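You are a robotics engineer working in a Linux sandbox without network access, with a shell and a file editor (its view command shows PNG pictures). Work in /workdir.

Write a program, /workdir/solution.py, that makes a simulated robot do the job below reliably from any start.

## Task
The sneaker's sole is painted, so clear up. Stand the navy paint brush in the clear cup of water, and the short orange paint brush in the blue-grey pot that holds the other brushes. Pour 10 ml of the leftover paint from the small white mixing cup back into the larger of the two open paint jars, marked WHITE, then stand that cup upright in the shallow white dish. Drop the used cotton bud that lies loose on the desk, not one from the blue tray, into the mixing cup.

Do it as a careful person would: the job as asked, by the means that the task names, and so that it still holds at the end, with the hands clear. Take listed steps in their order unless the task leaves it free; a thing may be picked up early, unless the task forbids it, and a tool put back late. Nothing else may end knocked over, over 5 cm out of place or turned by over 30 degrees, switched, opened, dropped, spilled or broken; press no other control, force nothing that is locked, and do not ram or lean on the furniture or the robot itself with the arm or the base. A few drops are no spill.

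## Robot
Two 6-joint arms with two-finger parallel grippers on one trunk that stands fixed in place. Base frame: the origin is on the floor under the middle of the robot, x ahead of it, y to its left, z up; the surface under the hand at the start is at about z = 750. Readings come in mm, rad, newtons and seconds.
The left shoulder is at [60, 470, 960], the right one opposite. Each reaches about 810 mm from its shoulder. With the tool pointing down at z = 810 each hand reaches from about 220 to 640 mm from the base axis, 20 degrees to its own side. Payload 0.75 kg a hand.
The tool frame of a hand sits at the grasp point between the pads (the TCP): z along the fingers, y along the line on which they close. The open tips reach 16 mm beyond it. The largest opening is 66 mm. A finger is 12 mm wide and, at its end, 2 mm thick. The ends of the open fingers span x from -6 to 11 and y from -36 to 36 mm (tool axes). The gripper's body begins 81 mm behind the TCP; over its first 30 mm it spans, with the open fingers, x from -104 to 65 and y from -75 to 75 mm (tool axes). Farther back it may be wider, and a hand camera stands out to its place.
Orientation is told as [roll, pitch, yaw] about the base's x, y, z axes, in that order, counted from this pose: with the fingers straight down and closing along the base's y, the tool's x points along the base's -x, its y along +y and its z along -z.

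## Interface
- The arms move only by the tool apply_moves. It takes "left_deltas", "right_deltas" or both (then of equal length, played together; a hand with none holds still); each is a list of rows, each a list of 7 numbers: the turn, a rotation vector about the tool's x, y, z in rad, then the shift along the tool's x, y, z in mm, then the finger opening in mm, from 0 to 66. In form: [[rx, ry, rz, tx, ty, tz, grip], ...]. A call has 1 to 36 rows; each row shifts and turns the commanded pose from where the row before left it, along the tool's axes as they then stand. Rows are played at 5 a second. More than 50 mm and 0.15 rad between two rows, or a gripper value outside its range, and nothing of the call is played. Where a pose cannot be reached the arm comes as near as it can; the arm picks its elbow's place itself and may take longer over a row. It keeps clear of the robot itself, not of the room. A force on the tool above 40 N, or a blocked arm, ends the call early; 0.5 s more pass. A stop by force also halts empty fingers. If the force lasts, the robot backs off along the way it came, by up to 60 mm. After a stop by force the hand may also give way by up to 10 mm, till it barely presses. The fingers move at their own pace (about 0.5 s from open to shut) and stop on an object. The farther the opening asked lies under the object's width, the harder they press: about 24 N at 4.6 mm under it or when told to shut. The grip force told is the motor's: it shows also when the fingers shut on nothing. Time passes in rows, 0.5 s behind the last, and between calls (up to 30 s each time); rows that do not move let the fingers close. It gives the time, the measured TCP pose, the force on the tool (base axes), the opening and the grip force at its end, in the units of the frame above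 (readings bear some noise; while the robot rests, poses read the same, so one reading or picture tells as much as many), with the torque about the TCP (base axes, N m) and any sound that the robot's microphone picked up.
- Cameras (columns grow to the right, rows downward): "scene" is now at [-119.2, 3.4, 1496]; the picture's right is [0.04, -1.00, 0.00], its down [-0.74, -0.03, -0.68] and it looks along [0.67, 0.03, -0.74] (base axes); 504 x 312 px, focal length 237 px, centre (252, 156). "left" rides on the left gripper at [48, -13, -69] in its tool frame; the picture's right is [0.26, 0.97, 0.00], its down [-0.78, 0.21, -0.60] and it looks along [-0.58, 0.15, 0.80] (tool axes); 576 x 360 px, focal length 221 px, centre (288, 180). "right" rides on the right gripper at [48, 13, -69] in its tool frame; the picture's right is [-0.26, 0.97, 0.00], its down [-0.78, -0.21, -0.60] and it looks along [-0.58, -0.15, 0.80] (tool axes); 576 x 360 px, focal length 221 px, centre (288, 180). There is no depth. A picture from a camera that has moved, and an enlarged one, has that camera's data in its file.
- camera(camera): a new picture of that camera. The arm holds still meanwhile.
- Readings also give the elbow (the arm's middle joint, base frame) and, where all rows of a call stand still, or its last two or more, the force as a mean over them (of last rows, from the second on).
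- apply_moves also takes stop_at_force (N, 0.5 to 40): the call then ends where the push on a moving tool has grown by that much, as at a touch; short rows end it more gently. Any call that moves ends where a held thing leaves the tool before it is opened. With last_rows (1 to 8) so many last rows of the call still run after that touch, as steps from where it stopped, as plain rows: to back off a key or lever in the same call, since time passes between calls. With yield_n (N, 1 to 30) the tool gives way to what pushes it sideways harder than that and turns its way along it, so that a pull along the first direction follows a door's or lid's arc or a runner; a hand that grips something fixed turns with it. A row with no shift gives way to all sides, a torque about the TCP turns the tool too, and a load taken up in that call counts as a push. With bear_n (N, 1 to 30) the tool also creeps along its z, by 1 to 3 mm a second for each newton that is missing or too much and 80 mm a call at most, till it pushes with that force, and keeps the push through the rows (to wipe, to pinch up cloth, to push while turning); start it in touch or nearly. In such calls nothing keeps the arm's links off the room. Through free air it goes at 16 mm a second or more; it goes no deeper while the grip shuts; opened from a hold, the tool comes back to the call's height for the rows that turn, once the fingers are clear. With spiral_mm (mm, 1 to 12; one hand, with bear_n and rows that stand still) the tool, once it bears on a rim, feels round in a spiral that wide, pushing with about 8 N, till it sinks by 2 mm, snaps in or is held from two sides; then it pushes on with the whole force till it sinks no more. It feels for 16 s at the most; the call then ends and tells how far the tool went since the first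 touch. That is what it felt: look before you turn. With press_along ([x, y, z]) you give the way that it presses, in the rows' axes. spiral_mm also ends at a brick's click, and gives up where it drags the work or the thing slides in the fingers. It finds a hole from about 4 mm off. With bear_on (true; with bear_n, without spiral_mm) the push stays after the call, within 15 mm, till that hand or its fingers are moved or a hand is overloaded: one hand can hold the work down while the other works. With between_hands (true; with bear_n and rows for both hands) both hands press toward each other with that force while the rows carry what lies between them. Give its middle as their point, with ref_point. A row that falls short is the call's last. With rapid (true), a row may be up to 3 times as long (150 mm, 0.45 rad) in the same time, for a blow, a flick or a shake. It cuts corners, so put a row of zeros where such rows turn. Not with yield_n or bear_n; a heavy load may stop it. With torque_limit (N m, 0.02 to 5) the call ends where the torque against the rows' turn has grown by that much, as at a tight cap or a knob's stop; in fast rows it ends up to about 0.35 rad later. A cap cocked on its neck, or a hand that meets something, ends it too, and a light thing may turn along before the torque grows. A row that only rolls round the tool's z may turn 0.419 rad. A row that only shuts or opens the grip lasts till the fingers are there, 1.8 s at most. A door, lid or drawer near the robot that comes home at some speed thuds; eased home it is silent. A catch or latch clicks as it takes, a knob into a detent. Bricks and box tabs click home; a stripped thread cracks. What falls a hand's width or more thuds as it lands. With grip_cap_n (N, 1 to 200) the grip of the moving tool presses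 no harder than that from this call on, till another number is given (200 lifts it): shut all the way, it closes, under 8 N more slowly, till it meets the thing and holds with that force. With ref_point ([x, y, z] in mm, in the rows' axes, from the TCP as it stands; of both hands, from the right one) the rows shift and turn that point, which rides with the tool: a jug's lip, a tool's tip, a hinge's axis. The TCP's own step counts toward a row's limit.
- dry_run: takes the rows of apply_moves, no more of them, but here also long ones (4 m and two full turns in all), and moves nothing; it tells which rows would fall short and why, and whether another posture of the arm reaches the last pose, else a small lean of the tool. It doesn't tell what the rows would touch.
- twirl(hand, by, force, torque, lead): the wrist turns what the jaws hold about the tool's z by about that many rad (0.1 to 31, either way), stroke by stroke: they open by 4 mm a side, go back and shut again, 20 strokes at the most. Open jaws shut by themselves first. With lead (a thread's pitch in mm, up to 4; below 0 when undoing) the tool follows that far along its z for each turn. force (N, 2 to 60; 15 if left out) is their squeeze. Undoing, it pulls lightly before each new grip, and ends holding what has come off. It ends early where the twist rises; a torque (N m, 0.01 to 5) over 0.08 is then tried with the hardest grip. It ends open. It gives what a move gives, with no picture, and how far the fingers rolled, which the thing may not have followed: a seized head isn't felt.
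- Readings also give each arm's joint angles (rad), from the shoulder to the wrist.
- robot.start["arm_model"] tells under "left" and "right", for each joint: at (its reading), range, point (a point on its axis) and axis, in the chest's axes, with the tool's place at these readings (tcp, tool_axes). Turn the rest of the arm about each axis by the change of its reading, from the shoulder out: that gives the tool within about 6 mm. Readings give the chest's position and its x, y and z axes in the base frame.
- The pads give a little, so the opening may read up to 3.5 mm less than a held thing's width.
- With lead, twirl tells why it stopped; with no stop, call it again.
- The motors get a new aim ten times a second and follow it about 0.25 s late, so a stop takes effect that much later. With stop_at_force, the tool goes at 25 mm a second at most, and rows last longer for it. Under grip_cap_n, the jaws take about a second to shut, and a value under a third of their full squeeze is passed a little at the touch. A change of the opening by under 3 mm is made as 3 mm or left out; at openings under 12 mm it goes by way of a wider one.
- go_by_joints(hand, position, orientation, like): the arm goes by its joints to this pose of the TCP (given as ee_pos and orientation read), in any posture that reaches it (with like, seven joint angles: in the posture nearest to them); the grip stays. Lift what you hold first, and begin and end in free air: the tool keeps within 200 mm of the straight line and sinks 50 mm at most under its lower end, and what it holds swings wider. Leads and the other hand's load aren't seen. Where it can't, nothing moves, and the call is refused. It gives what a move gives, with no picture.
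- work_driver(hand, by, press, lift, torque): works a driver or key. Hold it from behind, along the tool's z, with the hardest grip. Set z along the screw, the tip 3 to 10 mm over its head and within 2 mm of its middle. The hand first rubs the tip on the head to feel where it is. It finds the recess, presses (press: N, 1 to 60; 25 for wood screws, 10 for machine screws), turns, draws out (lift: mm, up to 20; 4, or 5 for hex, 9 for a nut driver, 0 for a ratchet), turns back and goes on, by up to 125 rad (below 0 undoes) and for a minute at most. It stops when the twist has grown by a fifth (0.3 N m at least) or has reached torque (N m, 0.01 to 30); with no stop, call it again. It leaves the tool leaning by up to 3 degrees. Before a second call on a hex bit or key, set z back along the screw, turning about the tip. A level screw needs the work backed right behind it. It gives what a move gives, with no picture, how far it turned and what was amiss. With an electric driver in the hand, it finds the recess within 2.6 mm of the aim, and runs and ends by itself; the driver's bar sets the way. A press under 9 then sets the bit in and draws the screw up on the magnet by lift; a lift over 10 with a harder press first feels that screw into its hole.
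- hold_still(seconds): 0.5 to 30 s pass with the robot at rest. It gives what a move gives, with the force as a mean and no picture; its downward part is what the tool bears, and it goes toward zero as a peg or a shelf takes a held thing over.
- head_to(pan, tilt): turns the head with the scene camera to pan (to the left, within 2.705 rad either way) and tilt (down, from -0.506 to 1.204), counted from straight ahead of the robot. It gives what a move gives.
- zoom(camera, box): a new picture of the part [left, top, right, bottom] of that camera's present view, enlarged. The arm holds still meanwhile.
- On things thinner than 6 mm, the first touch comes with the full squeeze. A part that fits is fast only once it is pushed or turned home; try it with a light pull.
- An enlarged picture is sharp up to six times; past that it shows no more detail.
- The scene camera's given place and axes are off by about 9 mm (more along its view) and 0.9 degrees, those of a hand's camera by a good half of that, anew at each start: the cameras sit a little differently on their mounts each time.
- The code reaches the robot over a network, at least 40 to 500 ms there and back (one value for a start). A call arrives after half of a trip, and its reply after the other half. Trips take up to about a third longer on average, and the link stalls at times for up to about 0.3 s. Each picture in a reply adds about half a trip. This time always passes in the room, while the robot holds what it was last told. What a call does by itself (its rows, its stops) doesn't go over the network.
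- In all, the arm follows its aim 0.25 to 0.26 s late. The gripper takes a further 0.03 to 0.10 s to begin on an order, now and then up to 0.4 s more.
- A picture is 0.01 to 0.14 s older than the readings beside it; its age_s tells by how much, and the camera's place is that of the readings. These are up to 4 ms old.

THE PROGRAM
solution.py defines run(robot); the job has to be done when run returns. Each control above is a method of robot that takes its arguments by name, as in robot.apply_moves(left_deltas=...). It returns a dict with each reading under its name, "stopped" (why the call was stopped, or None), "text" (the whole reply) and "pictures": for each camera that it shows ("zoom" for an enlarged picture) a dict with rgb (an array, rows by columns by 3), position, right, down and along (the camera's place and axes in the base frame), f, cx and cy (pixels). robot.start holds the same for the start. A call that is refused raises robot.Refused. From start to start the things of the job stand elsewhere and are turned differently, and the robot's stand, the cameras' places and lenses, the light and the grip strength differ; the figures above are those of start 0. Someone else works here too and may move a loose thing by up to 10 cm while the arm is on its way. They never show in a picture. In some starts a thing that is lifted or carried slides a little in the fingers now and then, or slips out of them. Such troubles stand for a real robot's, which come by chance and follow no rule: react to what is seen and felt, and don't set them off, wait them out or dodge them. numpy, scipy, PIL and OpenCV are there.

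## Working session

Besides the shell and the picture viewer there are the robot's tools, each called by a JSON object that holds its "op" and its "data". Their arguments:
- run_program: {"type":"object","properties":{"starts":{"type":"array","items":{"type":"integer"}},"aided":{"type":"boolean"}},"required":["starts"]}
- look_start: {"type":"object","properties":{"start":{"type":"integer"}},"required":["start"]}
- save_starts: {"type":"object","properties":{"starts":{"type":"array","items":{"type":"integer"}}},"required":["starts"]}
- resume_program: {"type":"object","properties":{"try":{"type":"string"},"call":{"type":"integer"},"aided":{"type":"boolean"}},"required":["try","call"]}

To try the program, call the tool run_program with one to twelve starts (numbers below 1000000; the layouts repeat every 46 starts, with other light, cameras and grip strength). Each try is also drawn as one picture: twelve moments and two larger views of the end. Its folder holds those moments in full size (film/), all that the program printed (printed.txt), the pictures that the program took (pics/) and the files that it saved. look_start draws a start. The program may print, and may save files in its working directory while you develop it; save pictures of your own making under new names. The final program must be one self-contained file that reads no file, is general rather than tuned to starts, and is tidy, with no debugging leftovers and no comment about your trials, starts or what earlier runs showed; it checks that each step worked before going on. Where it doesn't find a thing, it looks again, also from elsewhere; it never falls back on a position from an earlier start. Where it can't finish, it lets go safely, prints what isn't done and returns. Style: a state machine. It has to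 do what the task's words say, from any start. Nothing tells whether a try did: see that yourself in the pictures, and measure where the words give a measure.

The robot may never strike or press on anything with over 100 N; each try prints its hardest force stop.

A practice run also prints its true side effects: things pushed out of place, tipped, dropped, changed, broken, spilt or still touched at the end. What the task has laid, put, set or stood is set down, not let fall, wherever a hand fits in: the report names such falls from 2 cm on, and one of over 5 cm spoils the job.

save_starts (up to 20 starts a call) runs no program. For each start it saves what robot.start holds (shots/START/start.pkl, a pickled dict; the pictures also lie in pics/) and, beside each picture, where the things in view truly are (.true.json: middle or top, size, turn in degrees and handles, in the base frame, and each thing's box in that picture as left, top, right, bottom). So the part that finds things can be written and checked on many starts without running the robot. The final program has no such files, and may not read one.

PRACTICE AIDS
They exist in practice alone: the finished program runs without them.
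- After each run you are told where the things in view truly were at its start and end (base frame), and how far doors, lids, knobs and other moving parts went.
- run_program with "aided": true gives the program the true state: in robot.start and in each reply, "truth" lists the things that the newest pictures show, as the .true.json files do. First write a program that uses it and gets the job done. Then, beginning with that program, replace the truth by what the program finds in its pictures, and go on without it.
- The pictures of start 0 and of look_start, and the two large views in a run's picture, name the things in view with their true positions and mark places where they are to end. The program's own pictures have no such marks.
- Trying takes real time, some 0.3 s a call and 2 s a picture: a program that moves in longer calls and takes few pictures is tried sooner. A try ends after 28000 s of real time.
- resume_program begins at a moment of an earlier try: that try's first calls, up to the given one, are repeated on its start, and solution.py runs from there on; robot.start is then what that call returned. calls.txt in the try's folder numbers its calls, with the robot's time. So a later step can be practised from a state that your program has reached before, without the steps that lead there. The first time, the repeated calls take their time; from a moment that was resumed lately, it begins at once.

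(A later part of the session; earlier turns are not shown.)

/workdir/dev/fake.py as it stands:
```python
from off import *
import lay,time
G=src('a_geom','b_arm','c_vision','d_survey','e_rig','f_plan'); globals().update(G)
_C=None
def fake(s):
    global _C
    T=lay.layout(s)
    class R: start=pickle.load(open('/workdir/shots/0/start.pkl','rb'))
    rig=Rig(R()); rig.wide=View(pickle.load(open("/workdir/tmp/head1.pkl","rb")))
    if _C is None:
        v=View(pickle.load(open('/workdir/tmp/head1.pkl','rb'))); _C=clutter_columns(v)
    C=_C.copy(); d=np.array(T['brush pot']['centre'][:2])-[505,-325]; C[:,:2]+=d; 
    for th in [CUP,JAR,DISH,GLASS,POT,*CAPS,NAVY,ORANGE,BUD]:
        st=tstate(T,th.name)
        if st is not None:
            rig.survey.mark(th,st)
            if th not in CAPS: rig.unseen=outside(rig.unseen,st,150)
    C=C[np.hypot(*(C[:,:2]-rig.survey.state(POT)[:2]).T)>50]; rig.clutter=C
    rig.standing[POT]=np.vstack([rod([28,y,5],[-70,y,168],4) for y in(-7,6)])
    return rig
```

```bash
cd /workdir && cat src/h_job.py && cat tmp/pl.py
```

```text
# ---------------------------------------------------------------------------- the job

DOSE = 10.0              # ml
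TILT_PER_ML = 2.6 * DEG  # by which the cup is tipped further for more paint
TRIES = 8                # mishaps after which a chore is given up


class Job:
    """The state machine: each state is a method that gives the next one."""

    def __init__(self, robot):
        self.robot, self.rig = robot, Rig(robot)
        self.planner = Planner(self.rig)
        self.chores, self.undone = list(CHORES), []
        self.on_desk = [*CAPS, POT, GLASS, NAVY, ORANGE, CUP, JAR, DISH]   # what the head looks for
        self.overview, self.calibrated = None, []
        self.hints = {}              # thing: where it was last, if it has been looked for at all
        self.grasp, self.relaying = None, False
        self.offered = False         # whether a brush that has left the hand may be in its vessel
        self.way_out = None          # a hand and the pose by which it leaves a tight place
        self.doubtful = []           # vessels that have been found but not yet looked into
        self.refuted = []            # things and places where a close look did not show them
        self.sights = {}             # vessel: close pictures of it, posed in its own frame
        self.levels = {}             # vessel: the height of its paint before any is poured
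        self.tilts, self.poured = [], False
        self.mishaps = self.relays = 0

    def run(self):
        state = self.wake
        while state:
            try:
                state = state()
            except (Trouble, self.robot.Refused, ValueError) as trouble:   # the last is a fit that broke down
                print(f"trouble: {trouble}")
                if isinstance(trouble, Missing):
                    self.refuted.append((trouble.thing, self.survey.spot(trouble.thing)))
                    self.forget(trouble.thing)
                self.mishaps += 1
                state = self.recover if self.mishaps < 2 * TRIES else self.stop if self.rig.held else None
        for words in self.undone + [chore.words for chore in self.chores]:
            print(f"not done: {words}")

    @property
    def survey(self):
        return self.rig.survey

    @property
    def chore(self):
        return self.chores[0]

    # -------- finding things

    def wake(self):
        for hand, arm in self.rig.arms.items():
            arm.go_afresh(PARKED[hand])
        self.robot.head_to(pan=0, tilt=0.95)
        self.rig.wide = View(self.robot.camera(camera="scene")["pictures"]["scene"])
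        return self.look_over

    def look_over(self):
        """With the arms out of the way, the head finds whatever is not where it was."""
        rig, survey = self.rig, self.survey
        for hand in SIDE:
            rig.park(hand)
        shot, view = rig.head_view(WORK_AREA)
        lost = [thing for thing in self.on_desk if thing not in survey.marks
                or not trace(view, thing, lying_at(survey.state(thing)), 3.0).clear]
        for thing in lost:
            self.forget(thing)
        for pale in (False, True, False):   # what is found corrects the camera's pose for the next round
            for thing in lost:
                if (thing.colour == "white") == pale and thing not in survey.marks:
                    self.locate(view, thing, find(view, thing, WORK_AREA))
            survey.absorb(shot, [view], lost)
        rig.clutter = clutter_columns(view)
        for thing in survey.marks:
            if isinstance(thing, Round):
                rig.clutter = outside(rig.clutter, survey.state(thing), thing.girth + 12)
        if POT in lost:
            rig.standing[POT] = ANY_BRUSHES
        self.overview = view
        return self.choose

    def forget(self, thing):
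        if thing in self.survey.marks:
            self.hints[thing] = [self.survey.state(thing)[:2]]
            del self.survey.marks[thing]

    def locate(self, view, thing, candidates):
        """Marks a thing at the first of these places that shows it clearly and that no other thing takes.

        A place that a close look has refuted comes last, and after a second time not at all.
        """
        others = [(self.survey.spot(other), other.girth) for other in self.survey.marks if isinstance(other, Round)]

        def refusals(state):
            return sum(other is thing and np.linalg.norm(state[:2] - spot[:2]) < 25 for other, spot in self.refuted)

        for score, state in sorted(candidates, key=lambda candidate: refusals(candidate[1])):
            free = refusals(state) < 2 and all(np.linalg.norm(state[:2] - spot[:2]) > girth for spot, girth in others)
            if free and (thing is not BUD or score > 0.75) and trace(view, thing, lying_at(state), 4.0).clear:
                self.survey.mark(thing, state)
                if thing not in CAPS:
                    self.rig.unseen = outside(self.rig.unseen, state, 150)
                if thing in (GLASS, CUP, JAR, DISH) and thing not in self.doubtful:
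                    self.doubtful.append(thing)
                return True
        return False

    def calibrate(self, hand):
        spots = sorted((self.survey.spot(thing, 30) for thing in self.survey.marks),
                       key=lambda spot: np.linalg.norm(spot[:2] - [380, 150 * SIDE[hand]]))
        if len(spots) < 4:
            raise Trouble("the head makes out too little on the desk")
        first = self.mishaps % min(3, len(spots) - 3)   # each new attempt looks elsewhere
        self.rig.calibrate(hand, np.mean(spots[first:first + 4], 0))
        self.calibrated.append(hand)
        return self.look_over

    def examine(self, vessel):
        """Looks into a vessel from three sides, with the arm that will work there, and measures the cup's paint."""
        rig, views = self.rig, []
        hand = nearer_hand(self.survey.spot(POT if vessel is GLASS else JAR) if {POT, JAR} <= set(self.survey.marks)
                           else self.survey.spot(vessel))
        rig.arms[hand].grip = OPEN
        for turn, distance in ((0, 190), (-55, 140), (55, 140)):
            spot = self.survey.spot(vessel, vessel.height - 10)
            rig.travel(hand, rig.viewpoint(hand, spot, turn * DEG, 15 * DEG, distance + 0.5 * (vessel.height - 45)))
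            try:
                views.append(self.survey.around(vessel, rig.close_up(hand, vessel)[1]))
            except Missing:
                continue
        if not views:
            raise Missing(vessel)
        self.sights[vessel] = views
        if vessel is CUP and not self.tilts:
            self.levels[CUP] = paint_height(views, CUP)
        return self.choose

    def search(self, thing):
        """Looks for a thing with the hands' cameras, all over the desk if need be.

        Where it is suspected they look from three sides, since the desk's glare may hide it from one.
        """
        rig, last = self.rig, self.hints.setdefault(thing, [])

        def closer(places):
            return [(middle[:2], 70, turn) for middle in places for turn in (0, 60, -60)]

        suspects = find(rig.mask_things(self.overview), thing, WORK_AREA)[:3]
        sweep = sorted(np.column_stack(combinations((280, 420, 560), range(-450, 451, 150))),
                       key=lambda middle: np.linalg.norm(middle - (last or [WORK_AREA.middle])[0]))
        looks = closer([state for score, state in suspects if thing is not BUD or score > 0.65] + last)
        looks += [(middle, 115, 0) for middle in sweep]
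        while looks:
            middle, half, turn = looks.pop(0)
            spot, area = np.r_[middle, DESK], Area(middle, (half, half))
            hand, turn = nearer_hand(spot), turn + (0, 20, -20)[self.mishaps % 3]
            rig.arms[hand].grip = OPEN
            try:
                pose = rig.viewpoint(hand, spot, turn * DEG, -10 * DEG, 165 + half)
            except Trouble:
                continue
            rig.travel(hand, pose)
            view = rig.mask_things(rig.look(hand, detail=area.corners(0))[-1 if thing is BUD else 0])
            candidates = find(view, thing, area)
            if self.locate(view, thing, candidates):
                return self.choose
            if half > 100 and thing is BUD:
                looks = closer([state for _, state in candidates[:1]]) + looks
        if thing is BUD and self.chore.thing is not BUD:
            return self.choose
        self.refuted.clear()
        self.mishaps += TRIES // 3 + 1
        raise Trouble(f"the {thing.name} is nowhere to be seen")

    def sticks_in(self, hand, vessel, thing, end):
        """Looks into a vessel, from several sides if need be; gives balls round the sticks of this kind in it."""
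        rig = self.rig
        rig.arms[hand].grip = OPEN
        for turn, tilt in ((0, 0), (60, -15), (-60, -15), (30, 15)):
            spot = self.survey.spot(vessel, vessel.height)
            rig.travel(hand, rig.viewpoint(hand, spot, turn * DEG, tilt * DEG, 100 + 1.3 * vessel.height))
            whole, close = rig.close_up(hand, vessel, 2.2)
            desk = whole.desk_colour(Area(spot, (150, 150)))
            sticks = leaning_sticks(self.survey.around(vessel, close), desk, vessel, thing, end)
            found = [balls for clarity, balls in sticks if clarity > 0.45]
            if found:
                return np.vstack(found)
        return NO_LOAD

    def inspect_pot(self):
        self.rig.standing[POT] = self.sticks_in(nearer_hand(self.survey.spot(POT)), POT, OTHER_BRUSH, -1)
        return self.choose

    # -------- choosing and picking up

    def choose(self):
        rig = self.rig
        if not self.chores:
            return None
        if self.mishaps >= TRIES:
            return self.lay_down if rig.held else self.give_up
        for hand in SIDE:
            if hand not in self.calibrated:
                return partial(self.calibrate, hand)
        while self.doubtful and not rig.held:
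            vessel = self.doubtful.pop()
            if vessel in self.survey.marks:
                return partial(self.examine, vessel)
        chore = self.chore
        pouring = chore.thing is CUP and not self.poured
        if self.offered and not rig.held and chore.vessel in self.survey.marks:
            return self.verify_stick
        for thing in [chore.vessel] + [JAR] * pouring + [chore.thing] * (not rig.held):
            if thing not in self.survey.marks:
                return self.lay_down if rig.held else partial(self.search, thing)
        if POT in self.survey.marks and rig.standing[POT] is ANY_BRUSHES:
            if not rig.held:
                return self.inspect_pot
            if chore.vessel is POT:
                return self.lay_down
        if rig.held:
            return self.delivery()
        if BUD not in self.hints:
            return partial(self.search, BUD)
        if pouring and CUP not in self.levels:
            return partial(self.examine, CUP)
        if chore.thing is NAVY and BUD in self.survey.marks:
            self.planner.reserve(CHORES[-1])
        cost, self.grasp = self.planner.best_grasp(chore, True, pouring)
        self.relaying = False
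        if cost > 14 + 10 * self.relays:
            least, grasp = self.planner.best_grasp(chore)
            if cost - least > 10 and self.relays < 2:
                self.grasp, self.relaying = grasp, True
        if self.grasp is None:
            raise Trouble(f"no hand can take the {chore.thing.name} where it has to go")
        return self.pick

    def delivery(self):
        if self.relaying:
            return self.lay_down
        if isinstance(self.chore.thing, Stick):
            return self.insert
        return self.stand_cup if self.poured else self.pour

    def pick(self):
        rig, thing, grasp = self.rig, self.chore.thing, self.grasp
        hand, arm = grasp.hand, rig.arms[grasp.hand]

        def taking(height):
            return shifted(lying_at(self.survey.state(thing)) @ grasp.tool, height * UP)

        arm.grip, planned = OPEN, taking(APPROACH)
        rig.travel(hand, planned, within=3)
        rig.look(hand, thing)
        if gap(planned, taking(APPROACH))[0] > 10:
            self.mishaps += 1
            return self.choose
        self.way_out = hand, taking(APPROACH + 15)
        arm.set_grip(grasp.opening)
        rig.slide(hand, taking(22), within=2.5)
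        if isinstance(thing, Stick):
            rig.slide(hand, taking(7), 6)
            arm.touch_down()
            if abs(grasp.tool[2, 1]) > 0.1:   # the lower finger of a banked hand rises as it closes
                arm.set_grip(grasp.opening - 12)
                arm.touch_down()
            arm.set_grip(0, grip_cap_n=6)
            arm.set_grip(0, grip_cap_n=200)
        else:
            rig.slide(hand, taking(1), 6, within=2.5)
            arm.set_grip(0, grip_cap_n=10)
        rig.held[hand] = thing, grasp.hold
        tucked = PLATFORM_EDGE + 18 - place(lying_at(self.survey.state(thing)), hull(thing))[:, 0].min()
        self.forget(thing)
        if thing in self.on_desk:
            self.on_desk.remove(thing)
        if tucked > 0:
            self.way_out = hand, shifted(self.way_out[1], tucked * AHEAD)
            rig.slide(hand, shifted(rig.tool(hand), 14 * UP), 6)
            rig.slide(hand, shifted(rig.tool(hand), tucked * AHEAD), 6)
        self.leave()
        self.check_hold(rig.picture(hand)[1])
        return self.delivery()

    def leave(self):
        if self.way_out:
            (hand, pose), self.way_out = self.way_out, None
            self.rig.slide(hand, pose, 9)

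    def check_hold(self, view, head=None):
        """Makes sure that the thing is in the hand, and finds how it sits there; tells how far its foot has shifted.

        For a stick that takes the head's picture as well.
        """
        rig, hand = self.rig, self.grasp.hand
        (thing, hold), width = rig.held[hand], rig.arms[hand].width
        views = [view.posed(self.survey.mount(hand))]
        views[0].clear = np.ones_like(view.clear)
        if thing is not CUP:
            rig.mask_fingers(hand, views[0], width)
        if head:
            views.append(head.posed(np.linalg.inv(rig.tool(hand)) @ head.pose))
        clarity, found = fit_hold(views, thing, hold)
        if width < (40 if thing is CUP else 1.5):
            self.let_go(OPEN)
            raise Trouble(f"the {thing.name} is not in the hand")
        foot = np.zeros(3) if thing is CUP else thing.axis(self.grasp.end * thing.length / 2)
        shift = np.linalg.norm(place(found, foot) - place(hold, foot))
        watched = head and views[1].sees(place(found, thing.outline()[0])).mean() > 0.4
        if clarity < 0.4 or not (thing is CUP or watched and shift > 7):
            return 0.0
        rig.held[hand] = thing, found
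        return shift

    def let_go(self, opening):
        """Opens the fingers; the thing counts as lying on the desk till it is seen in its vessel."""
        hand = self.grasp.hand
        thing = self.rig.held.pop(hand)[0]
        if thing is not BUD:
            self.on_desk.append(thing)
        self.rig.arms[hand].set_grip(opening)

    # -------- delivering sticks

    def watch(self, vessel, thing):
        """The head's picture of a vessel and of the stick over it; the vessel must not be gone."""
        spot = self.survey.spot(vessel)
        view = self.rig.head_view(Area(spot, (60, 60)), vessel.height + 0.7 * thing.length)[1]
        seen = trace(view, vessel, lying_at(self.survey.state(vessel)), 5.0)
        if seen.shown > 0.4 and seen.quality < 0.55:
            raise Trouble(f"the {vessel.name} does not show where it was")
        return view

    def insert(self):
        rig, chore, hand = self.rig, self.chore, self.grasp.hand
        self.offered = chore.thing is not BUD
        for _ in range(4):
            hold = rig.held[hand][1]
            poses = self.planner.insertion(hand, chore, hold, self.grasp.end)[1]
            if poses is None:
                return self.lay_down
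            over, low = poses
            rig.travel(hand, over, within=4)
            if not self.check_hold(rig.look(hand)[0], self.watch(chore.vessel, chore.thing)):
                break
        else:
            raise Trouble(f"the {chore.thing.name} keeps shifting in the fingers")
        self.way_out = hand, over
        rig.slide(hand, low, 8, within=4)
        self.watch(chore.vessel, chore.thing)
        self.let_go(AJAR + 8)
        rig.arms[hand].rest(1.0)
        self.way_out = hand, shifted(low, -55 * low[:3, 2])
        self.leave()
        if chore.thing is NAVY:
            top = heading(bearing(-(low @ hold)[:3, 0]))
            rig.standing[GLASS] = rod(5 * UP - 23 * top, 171 * UP + 87 * top, 12)
        return self.verify_stick

    def verify_stick(self):
        rig, chore = self.rig, self.chore
        found = self.sticks_in(self.grasp.hand, chore.vessel, chore.thing, self.grasp.end)
        self.offered = False
        if not len(found):
            raise Trouble(f"the {chore.thing.name} does not show in the {chore.vessel.name}")
        self.forget(chore.thing)
        rig.standing[chore.vessel] = np.vstack([found, rig.standing[POT]]) if chore.vessel is POT else found
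        return self.next_chore

    # -------- pouring

    def approach(self, vessel, plan):
        """Brings the cup to where its hand sees the vessel over the lip; gives the direction and that pose."""
        rig, hand = self.rig, self.grasp.hand
        way = plan(hand, rig.held[hand][1])[1]
        if way is None:
            raise Trouble(f"the cup cannot be brought to the {vessel.name}")
        yaw, ready = way
        self.leave()
        rig.travel(hand, upright(ready) @ np.linalg.inv(rig.held[hand][1]))
        self.way_out = hand, rig.tool(hand)
        self.check_hold(rig.picture(hand)[1])
        self.carry([ready], 12, 4)
        return yaw, ready, self.look_past_cup(vessel)

    def look_past_cup(self, vessel):
        whole, close = self.rig.close_up(self.grasp.hand, vessel, 4.0)
        self.check_hold(whole)
        return self.survey.around(vessel, close)

    def carry(self, cups, step, within=None, slack=0.25 * DEG):
        """Moves the held cup through these poses."""
        rig, hand = self.rig, self.grasp.hand
        tools = [rig.tool(hand), *(np.array(cups) @ np.linalg.inv(rig.held[hand][1]))]
        path = [q for start, end in itertools.pairwise(tools) for q in rig.straight(hand, start, end)]
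        rig.arms[hand].follow(paced(hand, path, step), slack)
        if within:
            rig.arms[hand].settle(path[-1], within)

    def cup_tilt(self):
        hand = self.grasp.hand
        return np.arccos((self.rig.tool(hand) @ self.rig.held[hand][1])[2, 2])

    def pour(self):
        """Tips the cup over the jar to a tilt at which just the rest should stay in it, and measures the dose."""
        rig, hand = self.rig, self.grasp.hand
        if not self.tilts:
            self.tilts.append(dosing_tilt(self.levels[CUP]))
        wanted = self.tilts[-1]
        yaw, ready, view = self.approach(JAR, self.planner.pour)
        if JAR not in self.levels:
            self.levels[JAR] = paint_height([view, *self.sights.get(JAR, [])], JAR)

        def arc(tilt, back=0.0):
            return tipped(JAR, self.survey.spot(JAR), yaw, tilt, back)

        tilts = np.linspace(READY, wanted - 1.5 * DEG, 9)
        self.carry([arc(tilts[0], 30), arc(tilts[2], 20)], 12, 3)
        self.look_past_cup(JAR)
        self.carry([arc(tilts[2])], 8, 3)
        self.carry([arc(tilt) for tilt in tilts[3:]], 10)
        for _ in range(3):
            self.check_hold(rig.picture(hand)[1])
            if self.cup_tilt() > wanted - 0.7 * DEG:
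                break
            self.carry([arc(wanted)], 10, slack=0.6 * DEG)
        rig.arms[hand].rest(5)
        self.carry([arc(tilt) for tilt in tilts[-2:2:-1]], 14)
        rig.arms[hand].rest(5)   # for the last drop on the lip
        self.carry([*map(arc, tilts[2::-1]), ready], 14, 4)
        level = paint_height([self.look_past_cup(JAR)], JAR)
        dose = JAR.volume(self.levels[JAR], level)
        if dose < 0.93 * DOSE and level < JAR.height - 4 and len(self.tilts) < 4:
            self.tilts.append(wanted + TILT_PER_ML * min(DOSE - dose, 2.5))
            return self.pour
        print(f"by its level the jar has got {dose:.1f} ml")
        if abs(dose - DOSE) > 0.2 * DOSE:
            self.undone.append(f"pour just {DOSE:.0f} ml of paint back")
        self.poured, self.mishaps = True, 0
        self.leave()
        return self.stand_cup

    def stand_cup(self):
        rig, hand = self.rig, self.grasp.hand
        yaw = self.approach(DISH, self.planner.setting)[0]
        spot = self.survey.spot(DISH)
        self.carry([frame(rot_z(yaw), spot + 50 * UP)], 12, 3)
        self.way_out = hand, rig.tool(hand)
        self.check_hold(rig.picture(hand)[1])
        self.carry([frame(rot_z(yaw), spot + 20 * UP)], 8, 2)
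        toe = place(np.linalg.inv(rig.held[hand][1]), finger_corners(52, 1))[:, 2].min()
        self.carry([frame(rot_z(yaw), spot + max(DISH.bore[0][0] - 0.5, DISH.height + 5 - toe) * UP)], 4)
        self.let_go(59)
        rig.slide(hand, shifted(rig.tool(hand), 12 * UP), 6)
        rig.arms[hand].grip = OPEN
        self.survey.mark(CUP_IN_DISH, self.survey.state(DISH))
        self.way_out = hand, shifted(rig.tool(hand), 45 * UP)
        self.leave()
        return self.verify_cup

    def verify_cup(self):
        """Sees, from several sides if need be, that the cup stands in the dish."""
        rig, hand, survey = self.rig, self.grasp.hand, self.survey
        spot, floor = survey.spot(DISH), DISH.bore[0][0]
        for turn in (0, 60, -60):
            rig.travel(hand, rig.viewpoint(hand, spot + 40 * UP, turn * DEG, 3 * DEG, 150))
            view = rig.look(hand, detail=spot + hull(CUP_IN_DISH) * [1.3, 1.3, 1.1])[1]
            cup = trace(view, CUP_IN_DISH, lying_at(survey.state(DISH)), 8.0)
            view.hide(survey.spot(CUP_IN_DISH, floor) + hull(CUP), 1)
            if cup.clear and trace(view, DISH, lying_at(survey.state(DISH)), 5.0).clear:
                break
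        else:
            del survey.marks[CUP_IN_DISH]
            raise Trouble("the cup does not show in the dish")
        del survey.marks[DISH]
        self.on_desk[self.on_desk.index(DISH)] = CUP_IN_DISH
        return self.next_chore

    # -------- going on

    def lay_down(self):
        """Lays the thing on a free place of the desk, from where it is easier to take."""
        rig, hand = self.rig, self.grasp.hand
        thing, hold = rig.held[hand]
        state = self.planner.laying(self.grasp, self.chore, hold)[1]
        if state is None:
            raise Trouble(f"there is no place to lay the {thing.name} down")
        low = lying_at(state) @ np.linalg.inv(hold)
        rig.travel(hand, shifted(low, APPROACH * UP), within=4)
        rig.look(hand)
        self.way_out = hand, shifted(low, (APPROACH + 15) * UP)
        rig.slide(hand, shifted(low, 12 * UP), 8, within=3)
        rig.slide(hand, shifted(low, (thing is not CUP) * 2 * UP), 4)
        self.let_go(self.grasp.opening)
        self.survey.mark(thing, state)
        self.relays, self.offered = self.relays + 1, False
        self.leave()
        return self.look_over

    def stop(self):
        """Lowers what is still in the hand as far as there is room, lets go of it and draws back."""
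        rig, hand = self.rig, self.grasp.hand
        start, obstacles, load = rig.tool(hand), rig.obstacles(), rig.load(hand)
        low = start
        while rig.clearance(hand, rig.joints(hand, low), obstacles, load=load) > 5 \
                and (place(low, load[:, :3])[:, 2] - load[:, 3]).min() > DESK + 3:
            low = shifted(low, -4 * UP)
        try:
            rig.slide(hand, low, 8)
        finally:
            self.let_go(self.grasp.opening)
        rig.slide(hand, start)

    def next_chore(self):
        thing = self.chores.pop(0).thing
        if thing in self.on_desk and thing not in self.survey.marks:
            self.on_desk.remove(thing)
        self.rig.shunned.clear()
        self.mishaps, self.relays, self.offered = 0, 0, False
        return self.look_over

    def give_up(self):
        self.undone.append(self.chore.words)
        if self.chore.thing is CUP:   # the bud must not end in paint that is still to go back
            self.undone.append(self.chores.pop().words)
        return self.next_chore

    def recover(self):
        """Gets clear, sees whether the thing is still in the hand, and takes stock of the desk."""
        rig = self.rig
        rig.shunned += [rig.tool(hand) for hand in SIDE if not rig.is_parked(hand)]
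        for hand, arm in rig.arms.items():
            if arm.grip == 0 and hand not in rig.held:
                arm.set_grip(self.grasp.opening)
        self.leave()
        for hand in list(rig.held):
            self.check_hold(rig.picture(hand)[1])
        if self.chores and self.chore.thing is BUD:
            self.forget(BUD)
        return self.look_over


def dosing_tilt(level):
    """The tilt at which nearly the dose has run out of a cup that was filled to this height."""
    return (74.2 + 3.1 * (21.3 - level)) * DEG


def nearer_hand(spot):
    return "left" if spot[1] > 0 else "right"


def run(robot):
    Job(robot).run()
from fake import *
def d(g): return 't%.0f b%.0f s%.0f'%(-np.degrees(np.arcsin(g.tool[2,0])),np.degrees(np.arcsin(g.tool[2,1])),np.degrees(np.arctan((g.opening-AJAR)/10)))
for s in eval(sys.argv[1]):
    rig=fake(s); P=Planner(rig); S=rig.survey; o=f'{s:2d}'; t0=time.time()
    for ch in CHORES:
        if ch.thing not in S.marks: continue
        if ch.thing is NAVY and BUD in S.marks: P.reserve(CHORES[-1])
        for it in range(2):
            c,g=min((P.grasp(h,ch,True,True) for h in SIDE),key=lambda p:p[0])
            if c<14: break
            c0,g0=min((P.grasp(h,ch,False,True) for h in SIDE),key=lambda p:p[0])
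            if g0 is None: o+=' | NONE'; g=None; break
            if c-c0<10: break
            cl,st=P.laying(g0,ch,g0.hold); o+=f' | RELAY({c:.1f}) {g0.hand[0]} {c0:.1f} {d(g0)} lay {cl:.1f}'; S.mark(ch.thing,st)
        if g is not None:
            o+=f' | {g.hand[0]} {c:.1f}'
            if isinstance(ch.thing,Stick):
                tool=P.insertion(g.hand,ch,g.hold,g.end)[1][1]; up=-g.end*(tool@g.hold)[:3,0]; az=np.arctan2(up[1],up[0]); o+=' '+d(g)+' az%.0f'%np.degrees(az)*(ch.thing is NAVY)
                if ch.thing is NAVY: rig.standing[GLASS]=rod(-25*heading(az)+5*UP,87*heading(az)+171*UP,5)
        del S.marks[ch.thing]
        if ch.thing is CUP: S.mark(CUP_IN_DISH,S.state(DISH))
    print(o,' %.0fs'%(time.time()-t0),flush=True)
```

```bash
cd /workdir && cat src/a_geom.py src/e_rig.py && cat tmp/fake.py 2>/dev/null || cat dev/fake.py
```

```text
"""Clears up the painting desk: brushes away, 10 ml of paint back, cup into the dish, bud into the cup.

The arms' readings are some degrees off, so every picture also refines a model of the arms and
cameras (Survey), and every move is planned in that model.  Lengths are in mm, angles in rad.
"""
import copy
import heapq
import itertools
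from dataclasses import dataclass
from functools import partial

import cv2
import numpy as np
from scipy.ndimage import binary_dilation, gaussian_filter1d, label, map_coordinates
from scipy.spatial.transform import Rotation

DEG = np.pi / 180
DESK = 750.0
AHEAD, UP = np.array([1.0, 0.0, 0.0]), np.array([0.0, 0.0, 1.0])
COMPASS = np.arange(0, 360, 15) * DEG
SIDE = {"left": 1.0, "right": -1.0}


class Trouble(Exception):
    """A step did not work out."""


class Missing(Trouble):
    """A close look did not show a thing at its place."""

    def __init__(self, thing):
        super().__init__(f"the {thing.name} does not show where it was expected")
        self.thing = thing


# ---------------------------------------------------------------------------- geometry

def unit(v):
    return v / np.linalg.norm(v, axis=-1, keepdims=True)


def heading(angle):
    """Level unit vector(s) at this angle from the base's x."""
    return np.stack([np.cos(angle), np.sin(angle), np.zeros_like(angle, float)], -1)


def bearing(vector):
    return np.arctan2(vector[..., 1], vector[..., 0])


def rot(vector):
    return Rotation.from_rotvec(vector).as_matrix()


def rotvec(matrix):
    return Rotation.from_matrix(matrix).as_rotvec()


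def rot_z(angle):
    axes = np.zeros(np.shape(angle) + (3, 3))
    axes[..., 0, 0] = axes[..., 1, 1] = np.cos(angle)
    axes[..., 1, 0], axes[..., 0, 1], axes[..., 2, 2] = np.sin(angle), -np.sin(angle), 1
    return axes


def rot_y(angle):
    axes = np.zeros(np.shape(angle) + (3, 3))
    axes[..., 0, 0] = axes[..., 2, 2] = np.cos(angle)
    axes[..., 0, 2], axes[..., 2, 0], axes[..., 1, 1] = np.sin(angle), -np.sin(angle), 1
    return axes


def frame(axes, origin, own=(0, 0, 0)):
    """The pose(s) with these axes whose point `own` lies at `origin`."""
    origin = origin - (axes @ np.asarray(own, float)[..., None])[..., 0]
    pose = np.zeros(origin.shape[:-1] + (4, 4))
    pose[..., :3, :3], pose[..., :3, 3], pose[..., 3, 3] = axes, origin, 1
    return pose


def place(pose, points):
    return np.asarray(points, float) @ pose[:3, :3].T + pose[:3, 3]


def shifted(pose, shift):
    return frame(pose[..., :3, :3], pose[..., :3, 3] + shift)


def combinations(*values):
    """One flat array for each list of values, which together hold every combination."""
    return [column.ravel() for column in np.meshgrid(*values, indexing="ij")]


def turned(pose, turn, pivot):
    return frame(rot(turn), pivot, pivot) @ pose


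def gap(a, b):
    """Distance and angle between two poses."""
    return np.linalg.norm(a[:3, 3] - b[:3, 3]), np.linalg.norm(rotvec(a[:3, :3].T @ b[:3, :3]))


def between(a, b, shares):
    turn = rotvec(b[:3, :3] @ a[:3, :3].T)
    return [frame(rot(s * turn) @ a[:3, :3], a[:3, 3] + s * (b[:3, 3] - a[:3, 3])) for s in shares]


def tool_axes(yaw, tilt=0.0):
    """Fingers down, the camera on the side opposite to `yaw`; `tilt` lowers the camera's side."""
    return rot_z(yaw) @ rot_y(np.pi - tilt)


# ---------------------------------------------------------------------------- kinematics

UPPER_ARM = np.array([59.6, 0.0, 300.0])
FOREARM, WRIST_TO_TCP = 300.0, 199.8
JOINT_LOW = np.array([-2.0, -1.6, 0.5, -2.0, 0.3, -2.85])
JOINT_HIGH = np.array([2.0, 1.2, 2.85, 2.0, 2.05, 2.85])


def shoulder(hand):
    return np.array([60.0, 470.0 * SIDE[hand], 960.0])


def chain(hand, q):
    """The tool's pose, each joint's axis and a point on that axis."""
    sign = -SIDE[hand]
    base = rot_z(sign * q[0])
    upper = base @ rot_y(q[1])
    fore = upper @ rot_y(q[2])
    rolled = fore @ rot_z(sign * q[3])
    bent = rolled @ rot_y(q[4])
    elbow = shoulder(hand) + upper @ UPPER_ARM
    wrist = elbow + FOREARM * fore[:, 2]
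    axes = np.array([sign * UP, base[:, 1], base[:, 1], sign * fore[:, 2], rolled[:, 1], sign * bent[:, 2]])
    points = np.array([shoulder(hand), shoulder(hand), elbow, wrist, wrist, wrist])
    return frame(bent @ rot_z(sign * q[5]), wrist + WRIST_TO_TCP * bent[:, 2]), axes, points


def forward(hand, q):
    return chain(hand, q)[0]


def inverse(hand, pose):
    """Joint angles for the pose(s), elbow up; for one that is too far, the arm stretched toward it."""
    sign = -SIDE[hand]
    wrist = pose[..., :3, 3] - WRIST_TO_TCP * pose[..., :3, 2] - shoulder(hand)
    span, upper = np.linalg.norm(wrist, axis=-1), np.linalg.norm(UPPER_ARM)
    swing = bearing(wrist)
    slope = np.arccos(wrist[..., 2] / span)
    at_shoulder = np.arccos(np.clip((upper ** 2 + span ** 2 - FOREARM ** 2) / (2 * upper * span), -1, 1))
    at_wrist = np.arccos(np.clip((FOREARM ** 2 + span ** 2 - upper ** 2) / (2 * FOREARM * span), -1, 1))
    lift = slope - at_shoulder - np.arctan2(UPPER_ARM[0], UPPER_ARM[2])
    rest = rot_y(-slope - at_wrist) @ rot_z(-swing) @ pose[..., :3, :3]
    roll, spin = np.arctan2(rest[..., 1, 2], rest[..., 0, 2]), np.arctan2(rest[..., 2, 1], -rest[..., 2, 0])
    bend = np.arccos(np.clip(rest[..., 2, 2], -1, 1))
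    return np.stack([sign * swing, lift, slope + at_wrist - lift, sign * roll, bend, sign * spin], -1)


def joint_room(q):
    """How far the joints are from the ends of the range in use; below zero outside it."""
    return np.minimum(q - JOINT_LOW, JOINT_HIGH - q).min(-1)


# ---------------------------------------------------------------------------- seeing and moving among the things

PARKED = {hand: frame(tool_axes(0), [300, 470 * side, 1050]) for hand, side in SIDE.items()}
NO_LOAD = np.zeros((0, 4))
PLATFORM_EDGE = 182.0   # of the slab that the arms stand on; it overhangs the desk
PLATFORM = np.array([[PLATFORM_EDGE - 1e5, 0, 1e5, 0, 832]])   # as a huge cylinder


def hand_balls(hand, opening):
    """Balls (x, y, z, radius) that cover a gripper in its tool frame; the first four are the fingers' ends."""
    half, side = opening / 2, SIDE[hand]
    fingers = [(2, way * (half + y), z, r) for y, z, r in ((1, 11, 6), (3, 0, 8), (7, -17, 13), (12, -40, 19),
                                                           (14, -65, 22)) for way in (1, -1)]
    rail = [(x, y, -92, 15) for x in (-12, 12) for y in (-61, -41, 41, 61)]
    case = [(0, 15, -103, 30), (0, -15, -103, 30), (50, -13 * side, -75, 15), (38, -13 * side, -100, 20),
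            (-86, 0, -116, 34), (-50, 0, -118, 27), (0, 0, -135, 42), (0, 0, -170, 38)]
    return np.array(fingers + rail + case, float)


def rod(start, end, radius):
    """A row of balls."""
    points = np.linspace(start, end, int(np.linalg.norm(np.subtract(end, start)) / 14) + 2)
    return np.column_stack([points, np.full(len(points), radius)])


ANY_BRUSHES = np.vstack([rod(30 * way + 100 * UP, 72 * way + 170 * UP, 12) for way in heading(COMPASS[::2])])


def body(thing, pose):
    """Balls that cover a stick or the mixing cup."""
    if isinstance(thing, Stick):
        return rod(*place(pose, thing.axis([-thing.length / 2, thing.length / 2])), 4)
    return rod(*place(pose, [22 * UP, 30 * UP]), thing.girth)


def hull(thing):
    """Corners of a convex body round a thing, in its own frame."""
    if isinstance(thing, Stick):
        ends = thing.axis([-thing.length / 2, thing.length / 2])
        return np.vstack([ends + [0, way * thing.thick / 2, 0] for way in (1, -1)])
    return np.vstack([thing.girth * heading(COMPASS) + thing.height * UP, 0.8 * thing.girth * heading(COMPASS)])


def clutter_columns(view):
    """Upright cylinders (x, y, radius, foot, top) wherever the picture allows for something that stands."""
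    tint = cv2.GaussianBlur(view.log, (0, 0), 1.5) - view.desk_colour(WORK_AREA)
    cloth = tint[..., 2] - tint[..., 1] > 0.35
    solid = ((np.ptp(tint, axis=2) > 0.3) | (tint.max(2) < -0.85)) & ~cloth
    solid = cv2.morphologyEx(solid.astype(np.uint8), cv2.MORPH_CLOSE, np.ones((3, 3)))
    solid = cv2.morphologyEx(solid, cv2.MORPH_OPEN, cv2.getStructuringElement(cv2.MORPH_ELLIPSE, (15, 15)))
    heights = np.arange(8, 110, 10)
    grids = [Grid([492, 0], DESK + height, (253, 640), 12) for height in heights]
    filled = np.array([view.flatten(solid, grid)[0] > 0 for grid in grids])
    counts = np.maximum(np.cumprod(filled, 0).sum(0), (np.cumprod(filled[2:], 0).sum(0) + 2) * filled[2] * filled[3])
    rows, columns = np.nonzero(counts)
    return np.column_stack([grids[0].point(rows, columns)[:, :2], np.full((len(rows), 2), [8, DESK]),
                            DESK + heights[counts[rows, columns] - 1] + 2])


def unseen_columns():
    """The same over the back of the desk, where white things would go unnoticed, and taller beyond the picture."""
    x, y = combinations(np.arange(200.0, 881, 40), np.arange(-840, 841, 40))
    beyond = (x > 780) | (np.abs(y) > 670)
    columns = np.column_stack([x, y, np.full((len(x), 2), [28, DESK]), DESK + np.where(beyond, 240, 105)])
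    return columns[beyond | (x > 520)]


class Rig:
    """The robot, with what it knows of its own errors and of the desk."""

    def __init__(self, robot):
        self.robot = robot
        self.arms = {hand: Arm(robot, hand) for hand in SIDE}
        self.survey = Survey()
        self.clutter, self.unseen = np.zeros((0, 5)), unseen_columns()
        self.standing = {POT: ANY_BRUSHES}   # vessel: balls round what stands in it, from its foot
        self.held = {}                       # hand: a thing and its pose in the tool frame
        self.shunned = []                    # tool poses at which something went wrong
        self.wide = None

    # -------- where things are

    def tool(self, hand):
        return forward(hand, self.arms[hand].q + self.survey.offsets(hand))

    def joints(self, hand, pose):
        """The readings at which the tool truly has this pose."""
        return inverse(hand, pose) - self.survey.offsets(hand)

    def load(self, hand):
        return body(*self.held[hand]) if hand in self.held else NO_LOAD

    def holds_cup(self, hand):
        return hand in self.held and self.held[hand][0] is CUP

    def obstacles(self, ignore=()):
        """Upright cylinders round everything on the desk."""
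        parts = [PLATFORM, self.clutter, self.unseen]
        for thing in self.survey.marks:
            if thing in ignore:
                continue
            spot = self.survey.spot(thing)
            if isinstance(thing, Round):
                parts.append([[*spot[:2], thing.girth, DESK, DESK + thing.height]])
                balls = self.standing.get(thing, NO_LOAD) + np.r_[spot, 0]
            else:
                balls = body(thing, lying_at(self.survey.state(thing)))
            parts.append(np.column_stack([balls[:, [0, 1, 3]], balls[:, 2] - balls[:, 3], balls[:, 2] + balls[:, 3]]))
        return np.vstack(parts)

    def balls(self, hand, q, opening):
        """Balls round the hand and the forearm at these readings."""
        tool, _, points = chain(hand, q + self.survey.offsets(hand))
        own = hand_balls(hand, opening)
        forearm = np.column_stack([np.linspace(points[3], points[2], 5), np.full(5, 42)])
        return tool, np.vstack([np.column_stack([place(tool, own[:, :3]), own[:, 3]]), forearm])

    def clearance(self, hand, q, obstacles, opening=None, load=NO_LOAD):
        """Least distance of the arm and its load from the obstacles and, but for the fingers, from the desk."""
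        tool, balls = self.balls(hand, q, self.arms[hand].grip if opening is None else opening)
        above_desk = (balls[10:, 2] - balls[10:, 3]).min() - DESK
        balls = np.vstack([balls, np.column_stack([place(tool, load[:, :3]), load[:, 3]])])
        return min(above_desk, distance_to(balls, obstacles))

    def crowding(self, hand, path, obstacles, opening, load=NO_LOAD):
        """A cost for how near the arm comes to the obstacles; infinite if too near."""
        least = np.inf
        for q in path:
            least = min(least, self.clearance(hand, q, obstacles, opening, load))
            if least < 3:
                return np.inf
        return 5 * max(0, 1 - least / 28) ** 2

    def easiest(self, hand, costs, poses, surcharge):
        """Cost and index of the best of some options, each a row of tool poses; (inf, None) if none will do.

        To an option's own cost come those for nearing the joints' ends or a shunned pose, for a
        stretched elbow, at which friction reads as a large force, and `surcharge(index, joints)`.
        """
        paths = self.joints(hand, poses)
        room = joint_room(paths).min(1)
        costs = costs + 2 * np.clip(1 - room / 0.35, 0, 1) ** 2 + 20 * np.clip(0.95 - paths[..., 2].min(1), 0, 1) ** 2
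        for pose in self.shunned:
            apart = np.linalg.norm(poses[..., :3, :] - pose[:3], axis=-2) @ [1.5, 1.5, 1.5, 1 / 100]
            costs += 5 * np.clip(1 - apart.min(1) / 2, 0, 1)
        costs[(room < 0.02) | (np.abs(np.diff(paths, axis=1)).max((1, 2), initial=0) > 1.5)] = np.inf
        best, patience = (np.inf, None), 200
        for index in np.argsort(costs):
            if costs[index] >= best[0] or patience == 0:
                break
            total = costs[index] + surcharge(index, paths[index])
            patience -= best[1] is not None
            if total < best[0]:
                best = (total, index)
        return best

    # -------- moving

    def straight(self, hand, start, end):
        distance, angle = gap(start, end)
        shares = np.linspace(0, 1, int(max(distance / 15, angle / 0.08)) + 2)
        return [self.joints(hand, pose) for pose in between(start, end, shares)]

    def leg(self, hand, start, end, level):
        """The joint path between two poses: straight for the tool if that is kept `level` or does not turn."""
        if level or gap(start, end)[1] < 0.01:
            return np.array(self.straight(hand, start, end))
        first, last = self.joints(hand, start), self.joints(hand, end)
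        return np.linspace(first, last, int(np.abs(last - first).max() / 0.07) + 2)

    def raised(self, hand, pose, height):
        """The pose lifted to that height, and drawn toward the shoulder as far as the reach demands."""
        inward = unit((shoulder(hand) - pose[:3, 3]) * [1, 1, 0])
        for back in range(0, 240, 15):
            lifted = shifted(pose, UP * max(height - pose[2, 3], 0) + inward * back)
            if self.joints(hand, lifted)[2] > JOINT_LOW[2]:
                return lifted
        return pose

    def detours(self, start, goal, level):
        """A spread of poses round the way from start to goal; `level` ones are only turned about the vertical."""
        chance = np.random.default_rng(len(self.shunned))
        for pose in between(start, goal, chance.random(150)):
            turn = chance.normal(size=3) * (1.5 * UP if level else 0.5)
            yield frame(rot(turn) @ pose[:3, :3], pose[:3, 3] + 70 * (chance.normal(size=3) + UP))

    def route(self, hand, goal, level=False):
        """A short joint path to the goal that keeps well clear of everything, by A* over a few stops."""
        start, obstacles, load = self.tool(hand), self.obstacles(), self.load(hand)

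        def room(q):
            tool = forward(hand, q + self.survey.offsets(hand))
            lowest = min([place(tool, TIP * [0, 0, 1])[2], *(place(tool, load[:, :3])[:, 2] - load[:, 3])])
            return min(self.clearance(hand, q, obstacles, load=load), lowest - DESK), tool[:3, 3]

        ends = [room(self.joints(hand, pose)) for pose in (start, goal)]
        least = min(0.0, *(joint_room(self.joints(hand, pose)) for pose in (start, goal))) - 0.05

        def toll(path):
            """What a path costs for being tight; near a tight end it may be as tight as that end."""
            if joint_room(path).min() < least or np.abs(np.diff(path, axis=0)).max() > 0.45:
                return np.inf
            worst = 0.0
            for free, spot in map(room, path):
                wanted = min(30, *(there - 3 + 0.15 * np.linalg.norm(spot - end) for there, end in ends))
                worst = max(worst, (wanted - free) / max(wanted, 12))
                if worst > 0.7:
                    return np.inf
            return 8 * worst

        stops = [start, goal] + [self.raised(hand, pose, height) for pose in (start, goal)
                                 for height in (850, 900, 960, 1030, 1120) if height > pose[2, 3] + 15]
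        stops += itertools.islice((pose for pose in self.detours(start, goal, level) if joint_room(
            self.joints(hand, pose)) > 0.05 and room(self.joints(hand, pose))[0] > 30), 40)
        joints = self.joints(hand, np.array(stops))
        apart = np.linalg.norm(joints[:, None] - joints, axis=2) + 0.15
        queue, ways = [(0.0, 0.0, 0, 0, True)], {}
        while queue and 1 not in ways:
            estimate, cost, stop, before, checked = heapq.heappop(queue)
            if stop in ways or cost == np.inf:
                continue
            path = self.leg(hand, stops[before], stops[stop], level)
            if checked:
                ways[stop] = [*ways.get(before, []), *path]
                for other in range(len(stops)):
                    further = cost + apart[stop, other]
                    heapq.heappush(queue, (further + apart[other, 1], further, other, stop, False))
            else:
                extra = toll(path)
                heapq.heappush(queue, (estimate + extra, cost + extra, stop, before, True))
        if 1 not in ways:
            self.shunned.append(goal)
            raise Trouble(f"no clear way for the {hand} arm")
        return ways[1]

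    def travel(self, hand, goal, within=None):
        """Moves round what is in the way, with the other arm parked and a held cup kept upright."""
        self.park(next(other for other in SIDE if other != hand))
        self.drive(hand, goal, within)

    def drive(self, hand, goal, within=None):
        arm, level = self.arms[hand], self.holds_cup(hand)
        path = self.route(hand, goal, level)
        arm.follow(paced(hand, path, 16 if level else 32))
        if within:
            arm.settle(path[-1], within)

    def slide(self, hand, goal, step=12, within=None):
        """Moves in a straight line."""
        arm, path = self.arms[hand], self.straight(hand, self.tool(hand), goal)
        arm.follow(paced(hand, path, step))
        if within:
            arm.settle(path[-1], within)

    def is_parked(self, hand):
        return gap(self.arms[hand].pose, PARKED[hand])[0] < 60

    def park(self, hand):
        if self.is_parked(hand):
            return
        goal = forward(hand, inverse(hand, PARKED[hand]) + self.survey.offsets(hand))
        if self.holds_cup(hand):
            self.drive(hand, frame(self.held[hand][1][:3, :3].T, goal[:3, 3]))
        else:
            self.drive(hand, goal)
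            self.arms[hand].go_afresh(PARKED[hand])

    # -------- looking

    def enlarged(self, camera, view, points, most=6.0):
        """A new picture of the part of `view` that holds these points."""
        pixels, size = view.project(points)[0], np.array(view.rgb.shape[1::-1], float)
        half = size / 2 * np.clip((np.ptp(pixels, axis=0) / size).max(), 1 / most, 1)
        middle = np.clip((pixels.min(0) + pixels.max(0)) / 2, half, size - half)
        box = np.round(np.r_[middle - half, middle + half], 1).tolist()
        return View(self.robot.zoom(camera=camera, box=box)["pictures"]["zoom"])

    def head_view(self, area, height=60):
        """The head's picture of an area up to that height, pieced together from enlarged ones."""
        wide = self.wide
        pixels, size = wide.project(area.corners(height))[0], np.array(wide.rgb.shape[1::-1])
        low, high = np.maximum(pixels.min(0), 0), np.minimum(pixels.max(0), size)
        tile = size / np.clip(round(900 / wide.f), 3, 5)
        counts = np.ceil((high - low) / tile - 0.1).clip(1).astype(int)
        origin = np.clip((low + high - counts * tile) / 2, 0, np.maximum(size - counts * tile, 0)).round()
        tiles = [[self.robot.zoom(camera="scene", box=np.r_[origin + tile * [i, j], origin + tile * [i + 1, j + 1]]
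                                  .round(1).tolist())["pictures"]["zoom"] for i in range(counts[0])]
                 for j in range(counts[1])]
        view = View({**tiles[0][0], "rgb": np.vstack([np.hstack([tile["rgb"] for tile in row]) for row in tiles])})
        shot = self.survey.new_shot("head", view.pose)
        view.pose = self.survey.camera(shot)[0]
        for hand, arm in self.arms.items():
            for *middle, radius in self.balls(hand, arm.q, arm.grip)[1]:
                pixel, depth = view.project(middle)
                centre = pixel.clip(-2e4, 2e4).astype(int).tolist()
                cv2.circle(view.clear, centre, int(view.f * (radius + 7) / depth), 0, -1)
        return shot, view

    def hiding(self, hand, q, points):
        """The share of these points that the arm hides from the head."""
        balls, eye = self.balls(hand, q, 0)[1], self.wide.pose[:3, 3]
        passing = np.linalg.norm(np.cross(unit(points - eye)[:, None], balls[:, :3] - eye), axis=2)
        return (passing < balls[:, 3] + 7).any(1).mean()

    def picture(self, hand):
        """The arm's readings at rest and the picture of its camera."""
        self.arms[hand].rest()
        return self.arms[hand].q, View(self.robot.camera(camera=hand)["pictures"][hand])

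    def mask_fingers(self, hand, view, opening):
        own = view.posed(self.survey.mount(hand))
        for side in (1, -1):
            own.hide(finger_corners(opening, side), 1.5)

    def mask_things(self, view):
        """Masks the opaque vessels and what stands in them, whose edges can pass for a stick."""
        for thing in self.survey.marks:
            if isinstance(thing, Round) and thing is not GLASS:
                corners = np.vstack([hull(thing), self.standing.get(thing, NO_LOAD)[:, :3]])
                view.hide(self.survey.spot(thing) + corners, 4)
        return view

    def look(self, hand, target=None, detail=None, most=3.0):
        """Looks with a hand's camera, also closer at the points `detail`; a `target` in view has to show clearly."""
        q, view = self.picture(hand)
        shot = self.survey.new_shot(hand, q)
        view.pose = self.survey.camera(shot)[0]
        views = [view] if detail is None else [view, self.enlarged(hand, view, detail, most)]
        for view in views:
            self.mask_fingers(hand, view, self.arms[hand].width)
            if hand in self.held:
                thing, hold = self.held[hand]
                view.posed(self.survey.mount(hand)).hide(place(hold, hull(thing)), 2)
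        seen = self.survey.absorb(shot, views, self.survey.landmarks(), 7.0, target)
        if target and seen[target].missing:
            raise Missing(target)
        return views

    def close_up(self, hand, vessel, most=3.0):
        """Looks at a vessel; gives the whole picture and an enlarged one."""
        return self.look(hand, vessel, self.survey.spot(vessel) + hull(vessel) * [1.3, 1.3, 1.1], most)

    def viewpoint(self, hand, spot, turn, tilt, distance):
        """A free pose from which the camera has this spot just above the fingertips, as near as can be
        to the one asked for; `turn` counts from the arm's own direction."""
        turns, tilts, extras = combinations(np.arange(-120, 121, 15) * DEG, np.arange(-30, 46, 5) * DEG,
                                            range(0, 200, 15))
        sight = unit(np.array([-0.28, 0.075 * SIDE[hand], 1.0]))
        poses = frame(tool_axes(bearing(spot - shoulder(hand)) + turns, tilts), spot,
                      camera_mount(hand)[:3, 3] + np.outer(distance + extras, sight))
        obstacles, load = self.obstacles(), self.load(hand)
        costs = np.abs(turns - turn) + 2 * np.abs(tilts - tilt) + extras / 60
        index = self.easiest(hand, costs, poses[:, None],
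                             lambda _, path: 4 * self.crowding(hand, path, obstacles, OPEN, load))[1]
        if index is None:
            raise Trouble(f"the {hand} arm has no view of {spot.round()}")
        return poses[index]

    def calibrate(self, hand, spot):
        """Finds an arm's errors from pictures of the things round this spot."""
        pictures = []
        for views in (((0, 0, 300), (70, -15, 290), (0, -30, 280), (-70, -10, 290)), ((35, 10, 360), (-35, -20, 360))):
            for turn, tilt, distance in views:
                self.travel(hand, self.viewpoint(hand, spot, turn * DEG, tilt * DEG, distance))
                pictures.append(self.picture(hand))
            self.survey.take_tips(hand, [view for _, view in pictures])
            self.survey.solve()
            for _, view in pictures:
                self.mask_fingers(hand, view, OPEN)
            for first in range(len(pictures)):
                trial, matches = self.survey.fork(), []
                for count, (q, view) in enumerate(pictures[first:] + pictures[:first]):
                    shot = trial.new_shot(hand, q)
                    view.pose = trial.camera(shot)[0]
                    trial.align(shot, view, (9, 4, 2.5)[min(count, 2)] * DEG)
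                    matches += [seen.clear for seen in trial.absorb(shot, [view], trial.landmarks()).values()
                                if seen.shown > 0.5]
                if sum(matches) >= max(9, 0.7 * len(matches)):
                    self.survey = trial
                    return
        raise Trouble(f"the {hand} camera's pictures do not fit the head's")


def outside(cylinders, middle, radius):
    """The cylinders that stand farther than this from a point."""
    return cylinders[np.linalg.norm(cylinders[:, :2] - middle[:2], axis=1) > radius]


def distance_to(balls, cylinders):
    """The least distance between balls and upright cylinders, 50 at the most; below zero where they overlap."""
    low, high = (balls[:, :2] - balls[:, 3:]).min(0) - 50, (balls[:, :2] + balls[:, 3:]).max(0) + 50
    middles, radii = cylinders[:, :2], cylinders[:, 2:3]
    near = cylinders[((middles + radii > low) & (middles - radii < high)).all(1)]
    if not len(near):
        return 50.0
    x, y, z, radius = balls.T[:, :, None]
    aside = np.hypot(x - near[:, 0], y - near[:, 1]) - near[:, 2]
    above = np.maximum(z - near[:, 4], near[:, 3] - z)
    apart = np.hypot(np.maximum(aside, 0), np.maximum(above, 0)) + np.minimum(np.maximum(aside, above), 0)
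    return min(50.0, (apart - radius).min())


from off import *
import lay,time
G=src('a_geom','b_arm','c_vision','d_survey','e_rig','f_plan'); globals().update(G)
_C=None
def fake(s):
    global _C
    T=lay.layout(s)
    class R: start=pickle.load(open('/workdir/shots/0/start.pkl','rb'))
    rig=Rig(R()); rig.wide=View(pickle.load(open("/workdir/tmp/head1.pkl","rb")))
    if _C is None:
        v=View(pickle.load(open('/workdir/tmp/head1.pkl','rb'))); _C=clutter_columns(v)
    C=_C.copy(); d=np.array(T['brush pot']['centre'][:2])-[505,-325]; C[:,:2]+=d; 
    for th in [CUP,JAR,DISH,GLASS,POT,*CAPS,NAVY,ORANGE,BUD]:
        st=tstate(T,th.name)
        if st is not None:
            rig.survey.mark(th,st)
            if th not in CAPS: rig.unseen=outside(rig.unseen,st,150)
    C=C[np.hypot(*(C[:,:2]-rig.survey.state(POT)[:2]).T)>50]; rig.clutter=C
    rig.standing[POT]=np.vstack([rod([28,y,5],[-70,y,168],4) for y in(-7,6)])
    return rig
```

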